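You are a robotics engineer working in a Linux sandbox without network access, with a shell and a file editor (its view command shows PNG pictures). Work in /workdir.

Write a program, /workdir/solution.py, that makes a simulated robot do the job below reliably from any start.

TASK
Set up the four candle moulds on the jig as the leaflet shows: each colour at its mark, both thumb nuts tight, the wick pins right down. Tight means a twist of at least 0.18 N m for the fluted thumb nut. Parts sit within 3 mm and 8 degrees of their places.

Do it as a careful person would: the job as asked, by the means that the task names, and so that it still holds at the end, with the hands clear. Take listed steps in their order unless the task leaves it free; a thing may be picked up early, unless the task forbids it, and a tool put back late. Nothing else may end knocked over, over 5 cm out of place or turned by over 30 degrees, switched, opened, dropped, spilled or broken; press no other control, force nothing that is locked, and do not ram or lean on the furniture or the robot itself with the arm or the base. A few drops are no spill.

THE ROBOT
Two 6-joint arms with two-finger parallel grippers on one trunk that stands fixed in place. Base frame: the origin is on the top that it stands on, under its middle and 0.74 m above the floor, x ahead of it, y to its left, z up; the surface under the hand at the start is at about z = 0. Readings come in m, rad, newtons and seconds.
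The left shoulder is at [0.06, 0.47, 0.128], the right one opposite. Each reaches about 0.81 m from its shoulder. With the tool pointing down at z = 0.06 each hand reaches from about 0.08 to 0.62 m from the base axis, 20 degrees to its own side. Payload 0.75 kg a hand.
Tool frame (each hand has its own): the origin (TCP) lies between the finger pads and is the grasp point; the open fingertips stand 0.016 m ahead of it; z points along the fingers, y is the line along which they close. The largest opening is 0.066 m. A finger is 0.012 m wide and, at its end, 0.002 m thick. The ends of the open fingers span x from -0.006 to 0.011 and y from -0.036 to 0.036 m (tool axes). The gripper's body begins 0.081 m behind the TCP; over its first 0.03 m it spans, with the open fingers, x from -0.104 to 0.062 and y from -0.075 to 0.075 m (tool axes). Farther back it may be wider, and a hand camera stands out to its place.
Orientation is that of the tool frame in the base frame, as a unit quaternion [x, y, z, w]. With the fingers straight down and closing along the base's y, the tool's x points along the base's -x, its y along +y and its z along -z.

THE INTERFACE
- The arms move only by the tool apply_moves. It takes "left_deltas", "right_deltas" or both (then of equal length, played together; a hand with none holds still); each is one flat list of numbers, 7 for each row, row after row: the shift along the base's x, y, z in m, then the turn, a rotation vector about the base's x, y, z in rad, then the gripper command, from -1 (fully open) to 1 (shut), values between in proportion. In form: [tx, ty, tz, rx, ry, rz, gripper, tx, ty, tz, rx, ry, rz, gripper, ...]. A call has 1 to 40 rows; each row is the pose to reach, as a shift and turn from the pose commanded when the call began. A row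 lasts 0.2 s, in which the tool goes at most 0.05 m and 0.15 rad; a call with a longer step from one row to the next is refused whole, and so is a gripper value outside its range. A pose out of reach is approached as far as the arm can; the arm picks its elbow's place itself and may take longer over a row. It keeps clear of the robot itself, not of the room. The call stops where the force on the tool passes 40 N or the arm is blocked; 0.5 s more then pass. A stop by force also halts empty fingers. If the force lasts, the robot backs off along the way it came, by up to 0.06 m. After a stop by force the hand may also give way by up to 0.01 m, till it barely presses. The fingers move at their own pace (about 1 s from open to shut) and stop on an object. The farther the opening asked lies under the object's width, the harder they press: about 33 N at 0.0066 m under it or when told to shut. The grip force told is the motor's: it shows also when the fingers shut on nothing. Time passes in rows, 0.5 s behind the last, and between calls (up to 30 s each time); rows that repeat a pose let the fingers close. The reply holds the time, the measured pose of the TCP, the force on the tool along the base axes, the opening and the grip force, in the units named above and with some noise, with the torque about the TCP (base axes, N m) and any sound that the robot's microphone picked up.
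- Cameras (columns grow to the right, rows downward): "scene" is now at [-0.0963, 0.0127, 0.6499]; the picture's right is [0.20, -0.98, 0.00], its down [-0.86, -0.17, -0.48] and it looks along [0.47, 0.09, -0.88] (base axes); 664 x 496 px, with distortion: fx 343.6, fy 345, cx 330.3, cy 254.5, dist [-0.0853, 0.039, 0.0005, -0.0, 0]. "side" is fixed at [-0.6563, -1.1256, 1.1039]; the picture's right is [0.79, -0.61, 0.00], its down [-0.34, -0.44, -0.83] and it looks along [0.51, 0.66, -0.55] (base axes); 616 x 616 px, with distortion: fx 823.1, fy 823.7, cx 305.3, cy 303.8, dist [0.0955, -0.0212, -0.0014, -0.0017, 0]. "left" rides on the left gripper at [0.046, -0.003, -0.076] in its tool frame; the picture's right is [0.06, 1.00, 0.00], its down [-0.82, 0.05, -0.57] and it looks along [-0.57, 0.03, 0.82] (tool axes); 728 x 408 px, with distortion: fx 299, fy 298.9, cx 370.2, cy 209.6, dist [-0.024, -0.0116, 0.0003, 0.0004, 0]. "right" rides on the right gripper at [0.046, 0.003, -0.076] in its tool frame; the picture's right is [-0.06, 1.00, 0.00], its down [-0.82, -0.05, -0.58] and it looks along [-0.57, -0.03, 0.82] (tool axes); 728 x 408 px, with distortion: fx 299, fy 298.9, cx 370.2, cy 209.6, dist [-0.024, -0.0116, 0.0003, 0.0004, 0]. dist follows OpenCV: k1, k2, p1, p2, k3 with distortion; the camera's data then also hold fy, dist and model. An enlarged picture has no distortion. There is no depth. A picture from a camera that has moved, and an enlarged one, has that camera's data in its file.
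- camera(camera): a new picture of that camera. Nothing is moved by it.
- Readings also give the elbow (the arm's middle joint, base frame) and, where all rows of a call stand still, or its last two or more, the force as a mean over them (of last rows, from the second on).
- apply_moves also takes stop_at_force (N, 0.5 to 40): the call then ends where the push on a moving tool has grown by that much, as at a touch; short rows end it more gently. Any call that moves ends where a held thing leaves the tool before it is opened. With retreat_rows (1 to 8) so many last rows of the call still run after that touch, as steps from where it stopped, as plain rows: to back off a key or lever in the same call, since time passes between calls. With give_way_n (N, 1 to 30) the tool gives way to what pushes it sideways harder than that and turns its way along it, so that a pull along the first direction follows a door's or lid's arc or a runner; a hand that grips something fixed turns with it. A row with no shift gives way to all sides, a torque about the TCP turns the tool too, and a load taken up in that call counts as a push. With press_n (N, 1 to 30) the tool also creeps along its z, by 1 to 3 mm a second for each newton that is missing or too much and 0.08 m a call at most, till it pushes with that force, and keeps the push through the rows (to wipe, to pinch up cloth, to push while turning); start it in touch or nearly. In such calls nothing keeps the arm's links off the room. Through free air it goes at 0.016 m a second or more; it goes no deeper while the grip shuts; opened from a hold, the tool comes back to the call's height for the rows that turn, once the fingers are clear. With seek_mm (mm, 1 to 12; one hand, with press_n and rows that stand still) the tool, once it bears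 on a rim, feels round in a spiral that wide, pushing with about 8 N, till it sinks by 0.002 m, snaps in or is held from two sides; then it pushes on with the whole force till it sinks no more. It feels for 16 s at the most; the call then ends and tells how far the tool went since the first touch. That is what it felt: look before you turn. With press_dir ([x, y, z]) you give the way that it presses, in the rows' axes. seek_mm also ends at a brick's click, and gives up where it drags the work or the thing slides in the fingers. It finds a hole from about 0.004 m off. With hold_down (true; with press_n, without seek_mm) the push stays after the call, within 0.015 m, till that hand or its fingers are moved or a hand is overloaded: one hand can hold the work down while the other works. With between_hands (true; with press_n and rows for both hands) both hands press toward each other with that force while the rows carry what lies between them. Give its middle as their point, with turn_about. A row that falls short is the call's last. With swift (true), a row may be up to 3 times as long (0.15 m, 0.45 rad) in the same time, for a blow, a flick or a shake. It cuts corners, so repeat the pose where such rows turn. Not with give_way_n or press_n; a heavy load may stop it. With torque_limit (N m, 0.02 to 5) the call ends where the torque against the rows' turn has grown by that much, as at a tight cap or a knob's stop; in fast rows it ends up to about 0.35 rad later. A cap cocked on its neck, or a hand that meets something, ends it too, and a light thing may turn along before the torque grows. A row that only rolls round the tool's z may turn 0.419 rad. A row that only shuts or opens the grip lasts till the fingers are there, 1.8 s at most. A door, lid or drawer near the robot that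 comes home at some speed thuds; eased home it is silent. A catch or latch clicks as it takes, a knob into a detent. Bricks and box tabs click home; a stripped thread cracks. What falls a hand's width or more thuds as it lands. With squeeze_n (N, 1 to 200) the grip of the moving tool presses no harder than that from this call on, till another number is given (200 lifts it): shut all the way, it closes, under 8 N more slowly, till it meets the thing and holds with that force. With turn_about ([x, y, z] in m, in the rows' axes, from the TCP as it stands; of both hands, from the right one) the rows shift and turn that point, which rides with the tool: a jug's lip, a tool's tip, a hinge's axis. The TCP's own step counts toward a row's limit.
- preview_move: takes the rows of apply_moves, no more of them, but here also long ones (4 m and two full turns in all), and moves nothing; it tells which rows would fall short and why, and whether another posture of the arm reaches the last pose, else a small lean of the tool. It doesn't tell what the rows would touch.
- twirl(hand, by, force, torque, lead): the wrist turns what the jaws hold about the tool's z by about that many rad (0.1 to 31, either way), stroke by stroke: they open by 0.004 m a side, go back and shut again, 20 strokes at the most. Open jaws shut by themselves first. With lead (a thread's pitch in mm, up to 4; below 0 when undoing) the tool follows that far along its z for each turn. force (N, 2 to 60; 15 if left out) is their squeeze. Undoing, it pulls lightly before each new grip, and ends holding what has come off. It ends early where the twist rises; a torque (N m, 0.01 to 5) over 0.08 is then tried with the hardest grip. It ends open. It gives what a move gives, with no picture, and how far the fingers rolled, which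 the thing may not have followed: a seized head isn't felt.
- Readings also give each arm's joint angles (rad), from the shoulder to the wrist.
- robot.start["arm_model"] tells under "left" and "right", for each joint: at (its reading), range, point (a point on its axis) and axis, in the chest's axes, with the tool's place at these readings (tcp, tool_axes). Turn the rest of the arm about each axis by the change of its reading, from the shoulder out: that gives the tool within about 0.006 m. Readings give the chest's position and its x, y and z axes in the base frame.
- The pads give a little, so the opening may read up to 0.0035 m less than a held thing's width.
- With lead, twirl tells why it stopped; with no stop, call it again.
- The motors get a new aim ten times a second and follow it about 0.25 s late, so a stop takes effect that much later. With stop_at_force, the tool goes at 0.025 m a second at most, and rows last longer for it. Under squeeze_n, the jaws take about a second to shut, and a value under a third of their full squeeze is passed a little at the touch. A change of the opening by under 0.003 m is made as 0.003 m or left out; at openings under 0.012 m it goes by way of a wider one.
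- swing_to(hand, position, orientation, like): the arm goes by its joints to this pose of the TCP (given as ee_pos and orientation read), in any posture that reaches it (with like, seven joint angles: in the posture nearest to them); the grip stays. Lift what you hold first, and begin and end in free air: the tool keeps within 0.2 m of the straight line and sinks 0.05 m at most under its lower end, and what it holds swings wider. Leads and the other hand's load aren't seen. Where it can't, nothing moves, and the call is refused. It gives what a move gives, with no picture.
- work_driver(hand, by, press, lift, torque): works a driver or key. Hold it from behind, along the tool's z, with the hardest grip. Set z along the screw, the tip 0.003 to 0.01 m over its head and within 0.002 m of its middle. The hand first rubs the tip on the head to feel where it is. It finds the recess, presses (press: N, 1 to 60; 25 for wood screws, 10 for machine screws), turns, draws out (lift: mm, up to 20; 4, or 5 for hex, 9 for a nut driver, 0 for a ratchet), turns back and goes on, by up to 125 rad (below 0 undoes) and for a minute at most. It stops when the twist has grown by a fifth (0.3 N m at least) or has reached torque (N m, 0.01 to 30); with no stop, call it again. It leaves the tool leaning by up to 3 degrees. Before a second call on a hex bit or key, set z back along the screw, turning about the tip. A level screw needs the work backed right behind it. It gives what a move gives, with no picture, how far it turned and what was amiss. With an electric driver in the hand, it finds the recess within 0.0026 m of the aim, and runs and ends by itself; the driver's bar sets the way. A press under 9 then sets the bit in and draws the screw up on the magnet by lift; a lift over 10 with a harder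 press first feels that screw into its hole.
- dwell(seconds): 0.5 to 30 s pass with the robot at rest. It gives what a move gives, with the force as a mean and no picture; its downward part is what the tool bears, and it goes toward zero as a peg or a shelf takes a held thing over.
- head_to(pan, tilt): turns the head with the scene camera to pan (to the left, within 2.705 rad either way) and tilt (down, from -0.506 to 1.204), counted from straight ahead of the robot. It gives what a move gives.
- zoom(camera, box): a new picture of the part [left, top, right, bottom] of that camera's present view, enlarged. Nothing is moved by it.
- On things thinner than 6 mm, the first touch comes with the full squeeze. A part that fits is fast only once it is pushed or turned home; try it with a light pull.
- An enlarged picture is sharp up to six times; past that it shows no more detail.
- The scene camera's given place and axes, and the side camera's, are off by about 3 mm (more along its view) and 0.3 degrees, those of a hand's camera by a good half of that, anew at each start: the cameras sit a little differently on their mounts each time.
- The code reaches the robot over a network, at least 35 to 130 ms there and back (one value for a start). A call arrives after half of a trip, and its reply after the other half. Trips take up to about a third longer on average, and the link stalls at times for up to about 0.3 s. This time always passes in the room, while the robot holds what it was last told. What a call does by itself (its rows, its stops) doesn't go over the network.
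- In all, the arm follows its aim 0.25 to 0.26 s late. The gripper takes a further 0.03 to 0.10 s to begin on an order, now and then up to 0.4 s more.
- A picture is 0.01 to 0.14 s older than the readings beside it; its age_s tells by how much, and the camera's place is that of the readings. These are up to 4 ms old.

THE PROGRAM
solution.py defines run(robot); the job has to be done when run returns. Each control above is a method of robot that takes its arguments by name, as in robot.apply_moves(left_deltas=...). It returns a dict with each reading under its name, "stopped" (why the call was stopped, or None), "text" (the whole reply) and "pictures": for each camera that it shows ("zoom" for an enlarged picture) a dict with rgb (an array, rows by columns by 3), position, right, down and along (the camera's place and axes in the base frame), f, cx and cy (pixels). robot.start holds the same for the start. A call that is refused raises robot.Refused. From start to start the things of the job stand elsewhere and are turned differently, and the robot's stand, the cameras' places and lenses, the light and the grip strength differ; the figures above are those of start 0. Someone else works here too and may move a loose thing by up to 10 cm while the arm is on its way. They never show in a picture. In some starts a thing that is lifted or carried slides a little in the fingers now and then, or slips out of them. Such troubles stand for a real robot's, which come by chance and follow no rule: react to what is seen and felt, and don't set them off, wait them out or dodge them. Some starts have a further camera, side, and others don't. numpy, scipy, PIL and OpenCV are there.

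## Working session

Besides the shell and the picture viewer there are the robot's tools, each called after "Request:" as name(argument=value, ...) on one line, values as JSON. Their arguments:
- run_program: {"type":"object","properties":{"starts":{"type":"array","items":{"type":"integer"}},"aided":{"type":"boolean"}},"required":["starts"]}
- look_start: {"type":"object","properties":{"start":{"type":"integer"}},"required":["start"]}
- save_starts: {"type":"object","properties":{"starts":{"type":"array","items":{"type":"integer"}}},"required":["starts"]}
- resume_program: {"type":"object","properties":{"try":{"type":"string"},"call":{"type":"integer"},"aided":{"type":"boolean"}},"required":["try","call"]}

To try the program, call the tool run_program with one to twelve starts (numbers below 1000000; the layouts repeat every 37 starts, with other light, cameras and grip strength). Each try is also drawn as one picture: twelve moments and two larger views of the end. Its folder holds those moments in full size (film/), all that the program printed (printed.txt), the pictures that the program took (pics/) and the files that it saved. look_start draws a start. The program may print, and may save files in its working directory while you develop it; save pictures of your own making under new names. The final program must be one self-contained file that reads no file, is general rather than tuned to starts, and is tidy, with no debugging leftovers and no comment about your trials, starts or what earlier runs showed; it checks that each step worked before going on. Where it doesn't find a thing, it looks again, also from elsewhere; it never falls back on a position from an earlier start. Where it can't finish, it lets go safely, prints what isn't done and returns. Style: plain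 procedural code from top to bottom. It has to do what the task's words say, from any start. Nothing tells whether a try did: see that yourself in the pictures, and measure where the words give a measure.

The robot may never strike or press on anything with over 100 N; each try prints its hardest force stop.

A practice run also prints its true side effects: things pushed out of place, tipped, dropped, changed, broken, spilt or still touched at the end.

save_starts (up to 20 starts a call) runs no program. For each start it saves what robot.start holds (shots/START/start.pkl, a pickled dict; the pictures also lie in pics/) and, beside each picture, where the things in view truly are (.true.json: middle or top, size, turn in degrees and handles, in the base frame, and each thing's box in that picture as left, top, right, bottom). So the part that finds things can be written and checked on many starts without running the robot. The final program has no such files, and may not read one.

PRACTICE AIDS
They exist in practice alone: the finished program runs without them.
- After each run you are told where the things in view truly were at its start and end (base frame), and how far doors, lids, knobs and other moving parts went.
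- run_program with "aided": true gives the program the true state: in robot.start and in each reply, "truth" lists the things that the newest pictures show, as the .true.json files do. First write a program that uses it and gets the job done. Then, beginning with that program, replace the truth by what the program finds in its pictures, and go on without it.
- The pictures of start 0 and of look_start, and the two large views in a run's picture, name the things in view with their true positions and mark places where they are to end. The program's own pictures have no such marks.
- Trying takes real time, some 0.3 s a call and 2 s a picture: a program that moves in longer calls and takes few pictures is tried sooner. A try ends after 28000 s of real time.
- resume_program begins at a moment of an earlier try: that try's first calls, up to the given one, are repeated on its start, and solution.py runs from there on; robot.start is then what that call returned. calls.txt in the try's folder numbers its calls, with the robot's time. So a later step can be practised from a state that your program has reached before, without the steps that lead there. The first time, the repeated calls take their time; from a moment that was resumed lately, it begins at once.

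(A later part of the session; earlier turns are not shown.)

```bash
cd /workdir/src; cat l_main.py j_steps.py
```

```text
# ---------------------------------------------------------------- the job

MOST_TROUBLES, MOST_HUNTS, MOST_STEPS = 20, 6, 150


def free_hands():
    """After trouble: sets aside what a hand still holds, and opens fingers that are shut on anything else."""
    for hand, arm in arms.items():
        for _ in range(3):
            try:
                if arm["holds"]:
                    set_aside(hand)
            except (Trouble, cell["robot"].Refused) as trouble:
                print(f"Trouble: {trouble}.")
        try:
            if arm["holds"]:
                let_go(hand, arm["width"] + 12 * MM)
            elif arm["opening"] == 0:
                set_fingers(hand, arm["width"] + 12 * MM)
        except (Trouble, cell["robot"].Refused) as trouble:
            print(f"Trouble: {trouble}.")


def kind_due():
    """The kind of part that the leaflet wants next, if any."""
    return next((place["kind"] for place in places if place["part"] is None), None)


def next_step():
    """Does what is due: a survey at each step of the leaflet and after trouble, the hunt for a missing part, or a move."""
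    kind = kind_due()
    if not places or cell["surveyed"] != [kind]:
        survey()
        cell["surveyed"] = [kind_due()]
        return
    due = [part for part in loose_parts() if part["kind"] == kind]
    lost = [part for part in due if part["pose"] is None and (part["hunts"] < 3 or all(other["pose"] is None for other in due))]
    if lost:
        hunt(min(lost, key=lambda part: part["hunts"]))
        return
    for plan in (next_move, clearing_move):
        move = plan(kind)
        if move["cost"] < 4 * TOO_COSTLY:
            carry_out(move)
            return
    for part in due:
        part["mishaps"] = 2
    raise Trouble(f"no hand gets at a {kind}")


def run(robot):
    cell["robot"], cell["surveyed"], troubles = robot, [], 0
    set_up_arms(robot.start)
    for _ in range(MOST_STEPS):
        if cell["surveyed"] == [None] or troubles == MOST_TROUBLES or any(part["hunts"] > MOST_HUNTS for part in parts):
            break
        try:
            next_step()
        except (Trouble, robot.Refused) as trouble:
            print(f"Trouble: {trouble}.")
            cell["surveyed"], troubles = [], troubles + 1
            free_hands()
    for hand in HANDS:
        try:
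            park(hand)
        except (Trouble, robot.Refused) as trouble:
            print(f"Trouble: {trouble}.")
    undone = [place["name"] for place in places if place["part"] is None] if places else ["everything: the jig was not found"]
    print("Not done: " + ", ".join(undone) + "." if undone else "All four moulds are set up.")
# ---------------------------------------------------------------- taking a part

SQUEEZE = {"seal": 25, "tube": 20, "cap": 20, "bar": 30, "nut": 20, "pin": 20}
HELD_DOUBT = np.r_[2.5 * MM, 0.8 * MM, 2.5 * MM, 2.5 * DEG, 4 * DEG, 2.5 * DEG]
SLIDES = [(0, 0, 0), (0, 4, 0), (0, -4, 0), (0, 0, 8), (0, 0, -8), (4, 0, 0), (-4, 0, 0), (0, 8, 0), (0, 13, 0), (8, 0, 0), (-8, 0, 0)]
SLIDES += [(0, z, sign * pitch) for pitch in (16, 26, 36, 48, 60) for sign in (1, -1) for z in (0, 6)]
PIN_SWINGS = [(0, 0, pitch) for pitch in np.arange(-9, 9.1, 1.5)]


def learn_arm(hand):
    """Shows the jig to the hand's camera from several sides, to learn how far the arm's readings are off."""
    side, views, fingers, fits = 1 if hand == "left" else -1, [], False, 0
    x, y = cell["jig"][:2, 3]
    arms[hand]["opening"] = FULL_OPEN
    for heading, out in ((-90, 0.1), (-20, 0.1), (-180, 0.13), (-135, 0.06), (-60, 0.16), (90, 0.0)):
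        if fits < 3:
            travel(hand, make_pose([x, side * np.clip(side * y + out, 0.03, 0.4), 0.19], attitude(side * heading * DEG)), 0.19)
            views.append(snap(hand))
            fingers = fingers or find_fingers(hand, views)
            fits += take_bearings(hand, views[-1], fixed_bodies(), loose_bodies()) > 0.55
    arms[hand]["knows jig"] = fits > 1
    if fits < 2:
        raise Trouble(f"the {hand} hand's camera does not find the jig")


def take_turn(hand):
    """Gets the other hand out of the way and this one ready."""
    park(HANDS[hand == "left"])
    if not arms[hand]["knows jig"]:
        learn_arm(hand)


def measure(hand, view, part, guess, doubt, least):
    """Fits a part in the hand camera's picture, beginning from a guess; tells whether the least share of its edges fitted.

    What the part's doubt cannot account for is taken as the arm's error.
    """
    tool, middle = tool_pose(hand), middle_of(*body_of(part))
    M = about(tool[:3, 3] - middle)
    prior = arm_doubt(hand) + M @ np.diag(np.square(doubt)) @ M.T
    view["pose"] = tool @ arms[hand]["eye"]
    others, guess = near(all_bodies(part), middle, 0.1) + [hand_body(hand)], like(part, guess, part["pose"])
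    motion, share, cov = fit_edges([view], [(part["model"], guess)], prior, others, tool[:3, 3], (8, 6, 4, 3, 2, 2),
                                   part["pose"] @ inverse(guess))
    if share > least:
        learn_pose(hand, motion @ guess @ inverse(part["pose"]), prior, cov)
        view["pose"] = tool_pose(hand) @ arms[hand]["eye"]
        part["pose"] = tool_pose(hand) @ inverse(tool) @ motion @ guess
    return share > least


def look_at(hand, part, radius):
    """Measures anew a part that is about to be taken; it may have moved by up to the radius."""
    view, middle, pose = snap(hand), middle_of(*body_of(part)), part["pose"]
    rests = lowest_of(part, pose) - floor_at(middle) < 1.5 * MM
    level = lean_of(pose) < 1.5 * DEG and (rests or part["kind"] == "pin")
    lean = (0.2 if level else 3) * DEG
    doubt, guesses = [3 * MM, 3 * MM, (0.3 if level or rests else 1.5) * MM, lean, lean, 4 * DEG], [pose]
    if radius:
        stances = [make_pose([0, 0, 0], rot_z(yaw)) @ pose for yaw in np.array([0, 9, -9] if period_of(part) or not level else [0]) * DEG]
        found = spot_part(view, part, stances, middle, radius, near(all_bodies(part), middle, 0.1) + [hand_body(hand)],
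                          loose=(4 * MM, 1.5 * DEG + lean), count=4)
        guesses = [fit for score, fit in found if score > 0.2 and length(middle_of(part["model"], fit) - middle) < radius][:2] + guesses
    if not any(measure(hand, view, part, guess, doubt, 0.6 if radius and level else 0.5) for guess in guesses):
        part["mishaps"] += 1
        lose(part)
        raise Trouble(f"the {part['name']} is not where it was")


def come_down(hand, goal, side, height, hop=10 * MM):
    """Glides down to a pose, and again from a little above until the tool is near enough; tells how far off it has stayed."""
    for attempt in range(4):
        if attempt:
            glide(hand, shifted(goal, -hop * goal[:3, 2]))
        glide(hand, goal, 6 * MM)
        off = gap(goal, tool_pose(hand))
        if length(off[:2]) < side and abs(off[2]) < height:
            break
    return length(off[:3])


def backed(tool, distance):
    return shifted(tool, -distance * tool[:3, 2])


def take(hand, part, grip):
    """Looks at a part from above and from close by, closes the fingers on it, and lifts it clear.

    Tells whether it did: a part that is found to have moved needs another plan first.
    """
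    arm, points = arms[hand], obstacles(but=part)
    part["pose"], hold = grip["pose"], inverse(grip["pose"]) @ grip["tool"]
    local = carry(inverse(hold), part["model"]["points"])
    depth = np.clip(TIP - local[np.abs(local[:, 0]) < 32 * MM, 2].min(), 5 * MM, 45 * MM)
    for back in np.arange(0.04, 0.15, 0.02) + depth:
        hover = backed(grip["tool"], back)
        if clearance(hover, grip["opening"], points) > 15 * MM or margin_of(joints_for(hand, hover)) < 0.05:
            break
    arm["opening"] = grip["opening"]
    travel(hand, hover, OVER_ALL + TIP)
    look_at(hand, part, 25 * MM)
    moved = gap(part["pose"] @ hold, grip["tool"])
    if length(moved[:3]) > 7 * MM or length(moved[3:]) > 12 * DEG:
        return False
    glide(hand, backed(part["pose"] @ hold, depth + 6 * MM), 0.012)
    look_at(hand, part, 0)
    part["mishaps"] += 1
    if come_down(hand, off_the_floor(part["pose"] @ hold, grip["width"]), 1.8 * MM, 1.2 * MM) < 5 * MM:
        set_fingers(hand, 0, squeeze_n=SQUEEZE[part["kind"]])
    if arm["opening"] or not width_of(part) - 5 * MM < arm["width"] < grip["width"] + 2.5 * MM:
        set_fingers(hand, max(grip["opening"], arm["width"] + 4 * MM))
        glide(hand, backed(tool_pose(hand), back), 0.012, free=False)
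        raise Trouble(f"the fingers have not closed on the {part['name']}")
    tool, stood = tool_pose(hand), part["pose"]
    arm["holds"], arm["grip"], part["mishaps"] = part, centred(part, inverse(tool) @ stood, arm["width"]), 2
    lose(part)
    drive(hand, along_line(hand, tool, shifted(tool, [0, 0, rise_at(part, stood)]), arm["q"][5])[1:], free=False)
    check_held(hand, snap(hand))
    return True


def centred(part, grip, width):
    """A part's pose in the tool frame once the pads, at this width, have pushed it into their middle and laid themselves on it."""
    up, across = grip[:3, 2] * [1, 0, 1] / length(grip[[0, 2], 2]), np.array([0, 1.0, 0])
    square = make_pose([0, 0, 0], np.c_[across, np.cross(up, across), up])
    spin, on_flats = yaw_of(inverse(square) @ grip), SIDES.get(part["colour"]) and width < width_of(part) + 1 * MM
    square, pinch = spun(square, spin - wrap(spin, period_of(part) if on_flats else 15 * DEG)), [0, 0, PINCH_Z[part["kind"]] * MM]
    x, y, z = carry(grip, pinch)
    return shifted(square, [x, np.sign(y) * offset_of(part), z] - carry(square, pinch))


def fit_held(hand, views, others, slides, doubt, reaches, enough):
    """Fits the held part after each of these slides (mm, degrees), until enough of its edges fit; tells whether it was made out."""
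    arm, part, best = arms[hand], arms[hand]["holds"], (-np.inf, 0, None)
    pinch = carry(arm["grip"], [0, 0, PINCH_Z[part["kind"]] * MM]) * [1, 0, 1]
    for x, z, pitch in slides:
        guess = nudged(arm["grip"], np.array([x * MM, 0, z * MM, 0, pitch * DEG, 0]), pinch)
        motion, share, _ = fit_edges(views, [(part["model"], guess)], doubt, others, pinch, reaches)
        score = sum(evidence(view, (part["model"], motion @ guess), others) for view in views) * (1 - abs(pitch) / 150)
        best = max(best, (score, share, motion @ guess), key=lambda fit: (fit[1] > 0.5, fit[0]))
        if best[1] > enough:
            break
    if best[1] > 0.5:
        arm["grip"] = best[2]
    return best[1] > 0.5


def check_held(hand, view):
    """Measures how the part sits in the fingers; how a pin leans is told by an enlarged picture of its point."""
    arm, part, tool = arms[hand], arms[hand]["holds"], tool_pose(hand)
    part["last seen"] = tool[:3, 3]
    if arm["width"] < max(width_of(part) - 6 * MM, 3.5 * MM):
        arm["holds"] = None
        raise Trouble(f"the {part['name']} has slipped out of the fingers")
    view, others = dict(view, pose=arm["eye"]), [hand_body(hand, np.eye(4))]
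    if held_pose(hand)[2, 3] < STUD_TOP * MM:
        others += [(model, inverse(tool) @ pose) for model, pose in near(fixed_bodies(), held_pose(hand)[:3, 3], 0.01)]
    seen = fit_held(hand, [view], others, SLIDES, HELD_DOUBT, (12, 8, 6, 4, 3, 2, 2), 0.7)
    for _ in range(3 if part["kind"] == "pin" else 0):
        point = arm["grip"][:3, 3]
        if unhidden(view["pose"][:3, 3], point[None], others).all() and in_frame(view, project(view, point)):
            seen |= fit_held(hand, [view, close_up(hand, view, point, 25 * MM)], others, PIN_SWINGS, HELD_DOUBT / 2, (8, 5, 3, 2), 1)
        if length(arm["grip"][:3, 3] - point) < 12 * MM:
            break
    return seen


def held_pose(hand):
    return tool_pose(hand) @ arms[hand]["grip"]


# ---------------------------------------------------------------- putting a part down

DODGES = np.array([(0, 0), (0, 0), (1, 0), (-1, 0), (0, 1), (0, -1), (0.8, 0.8), (-0.8, -0.8), (0.8, -0.8), (-0.8, 0.8)]) * 0.8 * MM


def look_ahead(hand):
    """One picture for both the held part and the jig; tells whether the part could be made out."""
    view = snap(hand)
    seen = check_held(hand, view)
    held = arms[hand]["holds"]["model"], held_pose(hand)
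    take_bearings(hand, view, fixed_bodies(), near(loose_bodies(), held[1][:3, 3], 0.15) + [held])
    return seen


def plan_put(hand, pose, points, bound=HOPELESS):
    """The best way to bring the held part to a pose, as it sits in the fingers now."""
    arm = arms[hand]
    return dict(best_grip(hand, arm["holds"], pose, inverse(arm["grip"]), arm["width"] + 1 * MM, points, bound), grip=arm["grip"])


def tool_for(hand, plan, offset):
    """The tool pose that has the held part at an offset from where the plan puts it."""
    grip = arms[hand]["grip"]
    return shifted(like(arms[hand]["holds"], plan["pose"], plan["tool"] @ grip), offset) @ inverse(grip)


def has_turned(hand, plan):
    """Whether the held part has turned in the fingers since a plan was made."""
    return arms[hand]["grip"][:3, 2] @ plan["grip"][:3, 2] < np.cos(8 * DEG)


def bring_over(hand, pose, height):
    """Carries the held part over everything to a height above a pose, and returns the plan for going on down."""
    part = arms[hand]["holds"]
    for _ in range(4):
        plan = plan_put(hand, pose, obstacles())
        if "tool" not in plan:
            break
        goal, local = tool_for(hand, plan, [0, 0, height]), carry(arms[hand]["grip"], part["model"]["points"])
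        level = OVER_ALL + 5 * MM + max(TIP, *(-(local @ tool[2, :3]).min() for tool in (tool_pose(hand), goal)))
        travel(hand, raised(goal, level), level)
        look_ahead(hand)
        if not has_turned(hand, plan):
            goal = tool_for(hand, plan, [0, 0, height])
            drive(hand, along_line(hand, raised(goal, tool_pose(hand)[2, 3] - 0.01), goal, arms[hand]["q"][5]))
            return plan
    raise Trouble(f"the {part['name']} cannot be put down as it sits in the fingers")


def let_go(hand, opening):
    """Takes the push off, opens the fingers and lifts them clear of the part."""
    arm, part = arms[hand], arms[hand]["holds"]
    part["pose"], arm["holds"] = held_pose(hand), None
    set_fingers(hand, opening)
    tool = tool_pose(hand)
    rise = carry(part["pose"], part["model"]["points"])[:, 2].max() - carry(tool, [0, 0, TIP])[2] + 12 * MM
    drive(hand, along_line(hand, tool, shifted(tool, [0, 0, max(rise, 12 * MM)]), arm["q"][5])[1:], free=False)


def put_on_table(hand, stopover):
    """Lowers the held part onto a bare place of the table and lets it go."""
    part = arms[hand]["holds"]
    plan = bring_over(hand, stopover["pose"], 0.02)
    check_held(hand, snap(hand))
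    glide(hand, tool_for(hand, plan, [0, 0, -3 * MM]), 4 * MM, free=False)
    let_go(hand, plan["opening"])
    stood = stands(part["pose"]) and part["pose"][2, 3] < 4 * MM
    part["pose"] = make_pose(part["pose"][:3, 3] * [1, 1, 0], rot_z(yaw_of(part["pose"]))) if stood else None
    part["stopovers"], part["mishaps"] = part["stopovers"] + 1, 0 if stood else 2


def set_aside(hand):
    """Puts what the hand holds on the table, as upright as it can."""
    part, points, best = arms[hand]["holds"], obstacles(), (HOPELESS, None)
    check_held(hand, snap(hand))
    for middle in (None, tool_pose(hand)[:3, 3]):
        for stopover in standing_stopovers(part, points, middle) + leaning_stopovers(part, points, middle):
            price = stopover["price"] + 4 * (middle is not None)
            best = min(best, (price + plan_put(hand, stopover["pose"], points, best[0] - price)["cost"], stopover), key=lambda way: way[0])
    if best[1] is None:
        raise Trouble(f"there is no place to put the {part['name']} down")
    put_on_table(hand, best[1])


def enter(hand, kind, plan, mouth):
    """Aims from close above, and brings the held part down into the mouth of its place; tells whether it went in.

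    A seal goes only as far as the finger inside it lets it.
    """
    glide(hand, tool_for(hand, plan, mouth + [0, 0, 9 * MM]), 6 * MM)
    if not look_ahead(hand):
        raise Trouble(f"the {kind} cannot be made out in the fingers")
    finger_room = fingertips(tool_for(hand, plan, [0, 0, 0]), arms[hand]["width"])[:, 2].min() - plan["pose"][2, 3]
    depth = max(3 * MM, finger_room + 0.6 * MM) if kind == "seal" else 9 * MM
    glide(hand, tool_for(hand, plan, mouth - [0, 0, depth]), 3 * MM, free=False)
    sunk = MOUTH_Z[kind] * MM - held_pose(hand)[2, 3]
    if kind == "seal":
        return sunk > 0.8 * MM and length((held_pose(hand) - plan["pose"])[:2, 3]) < 1.8 * MM
    return sunk > 3.5 * MM


def push_home(hand, kind, plan):
    """Pushes the held part down to its seat, or a nut to the start of its thread; tells whether it has got there."""
    short = NUT_START if kind == "nut" else 0.0
    glide(hand, tool_for(hand, plan, [0, 0, short - MM * (3 if kind == "nut" else 6)]), 5 * MM, free=False)
    look_ahead(hand)
    return held_pose(hand)[2, 3] - plan["pose"][2, 3] < short + 2.5 * MM


def put_on_jig(hand, place):
    """Brings the held part over its place and down into it; where it lands on the rim, it is lifted and aimed again."""
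    kind, plan = place["kind"], None
    rise = (MOUTH_Z[kind] - SEAT_Z[kind]) * MM
    for dodge in DODGES:
        if plan is None or has_turned(hand, plan):
            plan = bring_over(hand, place["pose"], rise + 18 * MM)
            look_ahead(hand)
        if enter(hand, kind, plan, np.r_[dodge, rise]) and (kind == "seal" or push_home(hand, kind, plan)):
            let_go(hand, 14 * MM if kind == "seal" else plan["opening"])
            return
        glide(hand, tool_for(hand, plan, [0, 0, rise + 18 * MM]), 6 * MM, free=False)
    raise Trouble(f"the {place['name']} does not go in")


# ---------------------------------------------------------------- pressing seals, tightening nuts

NUT_START = 7.7 * MM
NUT_OPENING = 41 * MM
WOUND_BACK, WOUND_ON = -2.6, 2.8
TIGHT, TIGHT_ENOUGH = 0.30, 0.26


def press_seal(hand, part, place):
    """A seal may stick askew on its spigot: the fingertips, astride the spigot, push it down. Returns the hand that did."""
    opening, top = 2 * (BORE[part["colour"]] + 2.2) * MM, HEIGHT["seal"] * MM
    part["pose"], plans = like(part, place["pose"], part["pose"]), []
    points, now = obstacles(but=part), tool_pose(hand)
    for other in HANDS:
        for tilt in np.array(TILTS) * DEG:
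            R = attitude(90 * DEG, tilt)
            hold = make_pose([0, 0, top + 6.5 * MM * abs(np.sin(tilt))] - R @ [2 * MM, 0, TIP], R)
            plan = best_grip(other, part, part["pose"], hold, opening - 10 * MM, points, min([HOPELESS] + [cost for cost, *_ in plans]))
            if "tool" in plan:
                plans.append((plan["cost"] + 5 * (other != hand) + 0.5 * length(gap(plan["tool"], now)[3:]), other, plan["tool"]))
    if not plans:
        raise Trouble(f"no hand reaches the {part['name']}")
    _, other, low = min(plans, key=lambda plan: plan[0])
    take_turn(other)
    arms[other]["opening"], over = opening, shifted(low, [0, 0, 28 * MM])
    if other == hand and length(gap(over, now)[3:]) < 12 * DEG and length(gap(over, now)[:2]) < 0.035:
        glide(other, over)
    else:
        travel(other, over, OVER_ALL + TIP)
    for overshoot in (5, 8, 12, 12):
        take_bearings(other, snap(other), fixed_bodies(), [body_of(part)])
        glide(other, shifted(low, [0, 0, 16 * MM]), 6 * MM)
        glide(other, shifted(low, [0, 0, -overshoot * MM]), 3 * MM, free=False)
        down = tool_pose(other)[2, 3] - low[2, 3] < 1.5 * MM
        glide(other, over, 8 * MM, free=False)
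        if down:
            break
    return other


def on_stud(place, z, heading):
    """The upright tool pose for a nut that has its foot at the height z."""
    return make_pose([*place["pose"][:2, 3], z + 4 * MM + TIP], attitude(heading))


def heading_of(tool):
    return np.arctan2(-tool[1, 0], -tool[0, 0])


def roll_to(hand, angle, step, **options):
    """Turns the wrist's last joint alone, by about step a row."""
    arm = arms[hand]
    while abs(angle - arm["command"][5]) > 1e-6:
        turn = np.clip(angle - arm["command"][5], -2.75, 2.75)
        send(hand, [arm["command"] + np.eye(6)[5] * turn], step, **options)


def find_nut(hand, part, place):
    """Measures how high a nut is on its stud, and how it is turned."""
    view, best = snap(hand), (0.5, None)
    take_bearings(hand, view, fixed_bodies(), [body_of(part)])
    for rise in (0, -2 * MM, 2 * MM, -4 * MM, 5 * MM):
        for yaw in (0, 10 * DEG, 20 * DEG) if best[0] < 0.75 else ():
            guess = make_pose([*place["pose"][:2, 3], part["pose"][2, 3] + rise], rot_z(yaw))
            motion, share, _ = fit_edges([view], [(part["model"], guess)], [0.5 * MM, 0.5 * MM, 3 * MM, DEG, DEG, 8 * DEG],
                                         [hand_body(hand)], middle_of(part["model"], guess), (4, 3, 2, 2))
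            best = max(best, (share, motion @ guess), key=lambda fit: fit[0])
    if best[1] is None:
        raise Trouble(f"the {place['name']} is not on its stud")
    part["pose"] = best[1]
    return best[1][2, 3] - place["pose"][2, 3]


def spin_nut(hand, step):
    """One stroke with a light grip; tells whether the nut resisted."""
    set_fingers(hand, 0, squeeze_n=15)
    drive(hand, [joints_for(hand, shifted(tool_pose(hand), [0, 0, -1.2 * MM]), arms[hand]["q"][5])], free=False)
    try:
        roll_to(hand, WOUND_ON, step, torque_limit=0.1)
    except Trouble:
        return True
    return False


def tighten_nut(hand):
    """Turns on in small steps with the hardest grip, until the nut is tight or the fingers slip.

    Tells the greatest twist, as the mean of three steps, that the nut has borne.
    """
    arm, twists, borne = arms[hand], [0.0, 0.0], 0.0
    set_fingers(hand, 0, squeeze_n=200)
    width = arm["width"]
    while len(twists) < 28 and borne < TIGHT and arm["width"] > width - 1.2 * MM:
        send(hand, [arm["command"] + np.eye(6)[5] * (0.025 if twists[-1] < 0.18 else 0.014)] * 3)
        twists.append(arm["twist"])
        borne = max(borne, np.mean(twists[-3:]))
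    return borne


def screw_down(part, place):
    """Runs a nut down its stud stroke by stroke, and tightens it. Returns the hand that did."""
    z = max(part["pose"][2, 3], place["pose"][2, 3])
    hand = min(HANDS, key=lambda hand: length((place["pose"][:3, 3] - SHOULDER[hand])[:2]))
    arm, tries, lows, resisted = arms[hand], 0, 0, False
    take_turn(hand)
    outward = np.arctan2(*(place["pose"][:3, 3] - SHOULDER[hand])[1::-1])
    arm["opening"], over = NUT_OPENING, on_stud(place, z + 25 * MM, outward - WOUND_BACK)
    travel(hand, over, OVER_ALL + TIP)
    for _ in range(24):
        height = find_nut(hand, part, place)
        heading = heading_of(tool_pose(hand)) + arm["q"][5] - WOUND_BACK
        heading += wrap(yaw_of(part["pose"]) - heading, 30 * DEG)
        come_down(hand, on_stud(place, part["pose"][2, 3], heading), 1.5 * MM, 1.5 * MM, 5 * MM)
        lows = lows + 1 if height < 1 * MM else 0
        if (resisted and height < 3.2 * MM) or lows > 2:
            twist, lows = tighten_nut(hand), 0
            resisted, done = twist > 0.15, twist >= (TIGHT if tries < 2 else TIGHT_ENOUGH)
            tries += resisted
        else:
            resisted, done = spin_nut(hand, 0.13 if height < 2.2 * MM else 0.4), False
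        set_fingers(hand, NUT_OPENING)
        if done or not arm["in step"]:
            glide(hand, on_stud(place, part["pose"][2, 3] + 25 * MM, heading_of(tool_pose(hand))), 8 * MM, free=False)
        if done:
            return hand
        if not arm["in step"]:
            regain_command(hand)
        roll_to(hand, WOUND_BACK, 0.4)
    raise Trouble(f"the {place['name']} does not get tight")


def sits(hand, part, place):
    """Looks whether a part that was let go sits in its place."""
    view, part["pose"] = snap(hand), like(part, place["pose"], part["pose"])
    seat = part["pose"]
    take_bearings(hand, view, fixed_bodies(), near(loose_bodies(), seat[:3, 3], 0.15))
    fits = measure(hand, view, part, seat, [1 * MM, 1 * MM, 2 * MM, 2 * DEG, 2 * DEG, 2 * DEG], 0.45 if part["kind"] == "pin" else 0.62)
    off, part["pose"] = gap(part["pose"], seat), seat
    return fits and length(off[:2]) < 2.5 * MM and abs(off[2]) < 2.6 * MM and length(off[3:]) < 6 * DEG


def count_as_seated(part, place):
    part["pose"] = like(part, place["pose"], part["pose"])
    part["seat"], place["part"], part["mishaps"] = place, part, 0


def settle(hand, part, place):
    """Does what is left for a part that is on its place, and checks that it sits there."""
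    if part["kind"] == "seal":
        hand = press_seal(hand, part, place)
    if part["kind"] == "nut":
        hand = screw_down(part, place)
    if not sits(hand, part, place):
        raise Trouble(f"the {place['name']} does not sit in its place")
    count_as_seated(part, place)


def carry_out(move):
    """Makes a move; where it fails, its grip is avoided from then on."""
    hand, part, target = move["hand"], move["part"], move["to"]
    take_turn(hand)
    try:
        if not take(hand, part, move["take"]):
            return
        if "kind" in target:
            put_on_jig(hand, target)
            settle(hand, part, target)
        else:
            put_on_table(hand, target)
    except Trouble:
        failed_grips.append((hand, move["take"]["tool"]))
        raise
```

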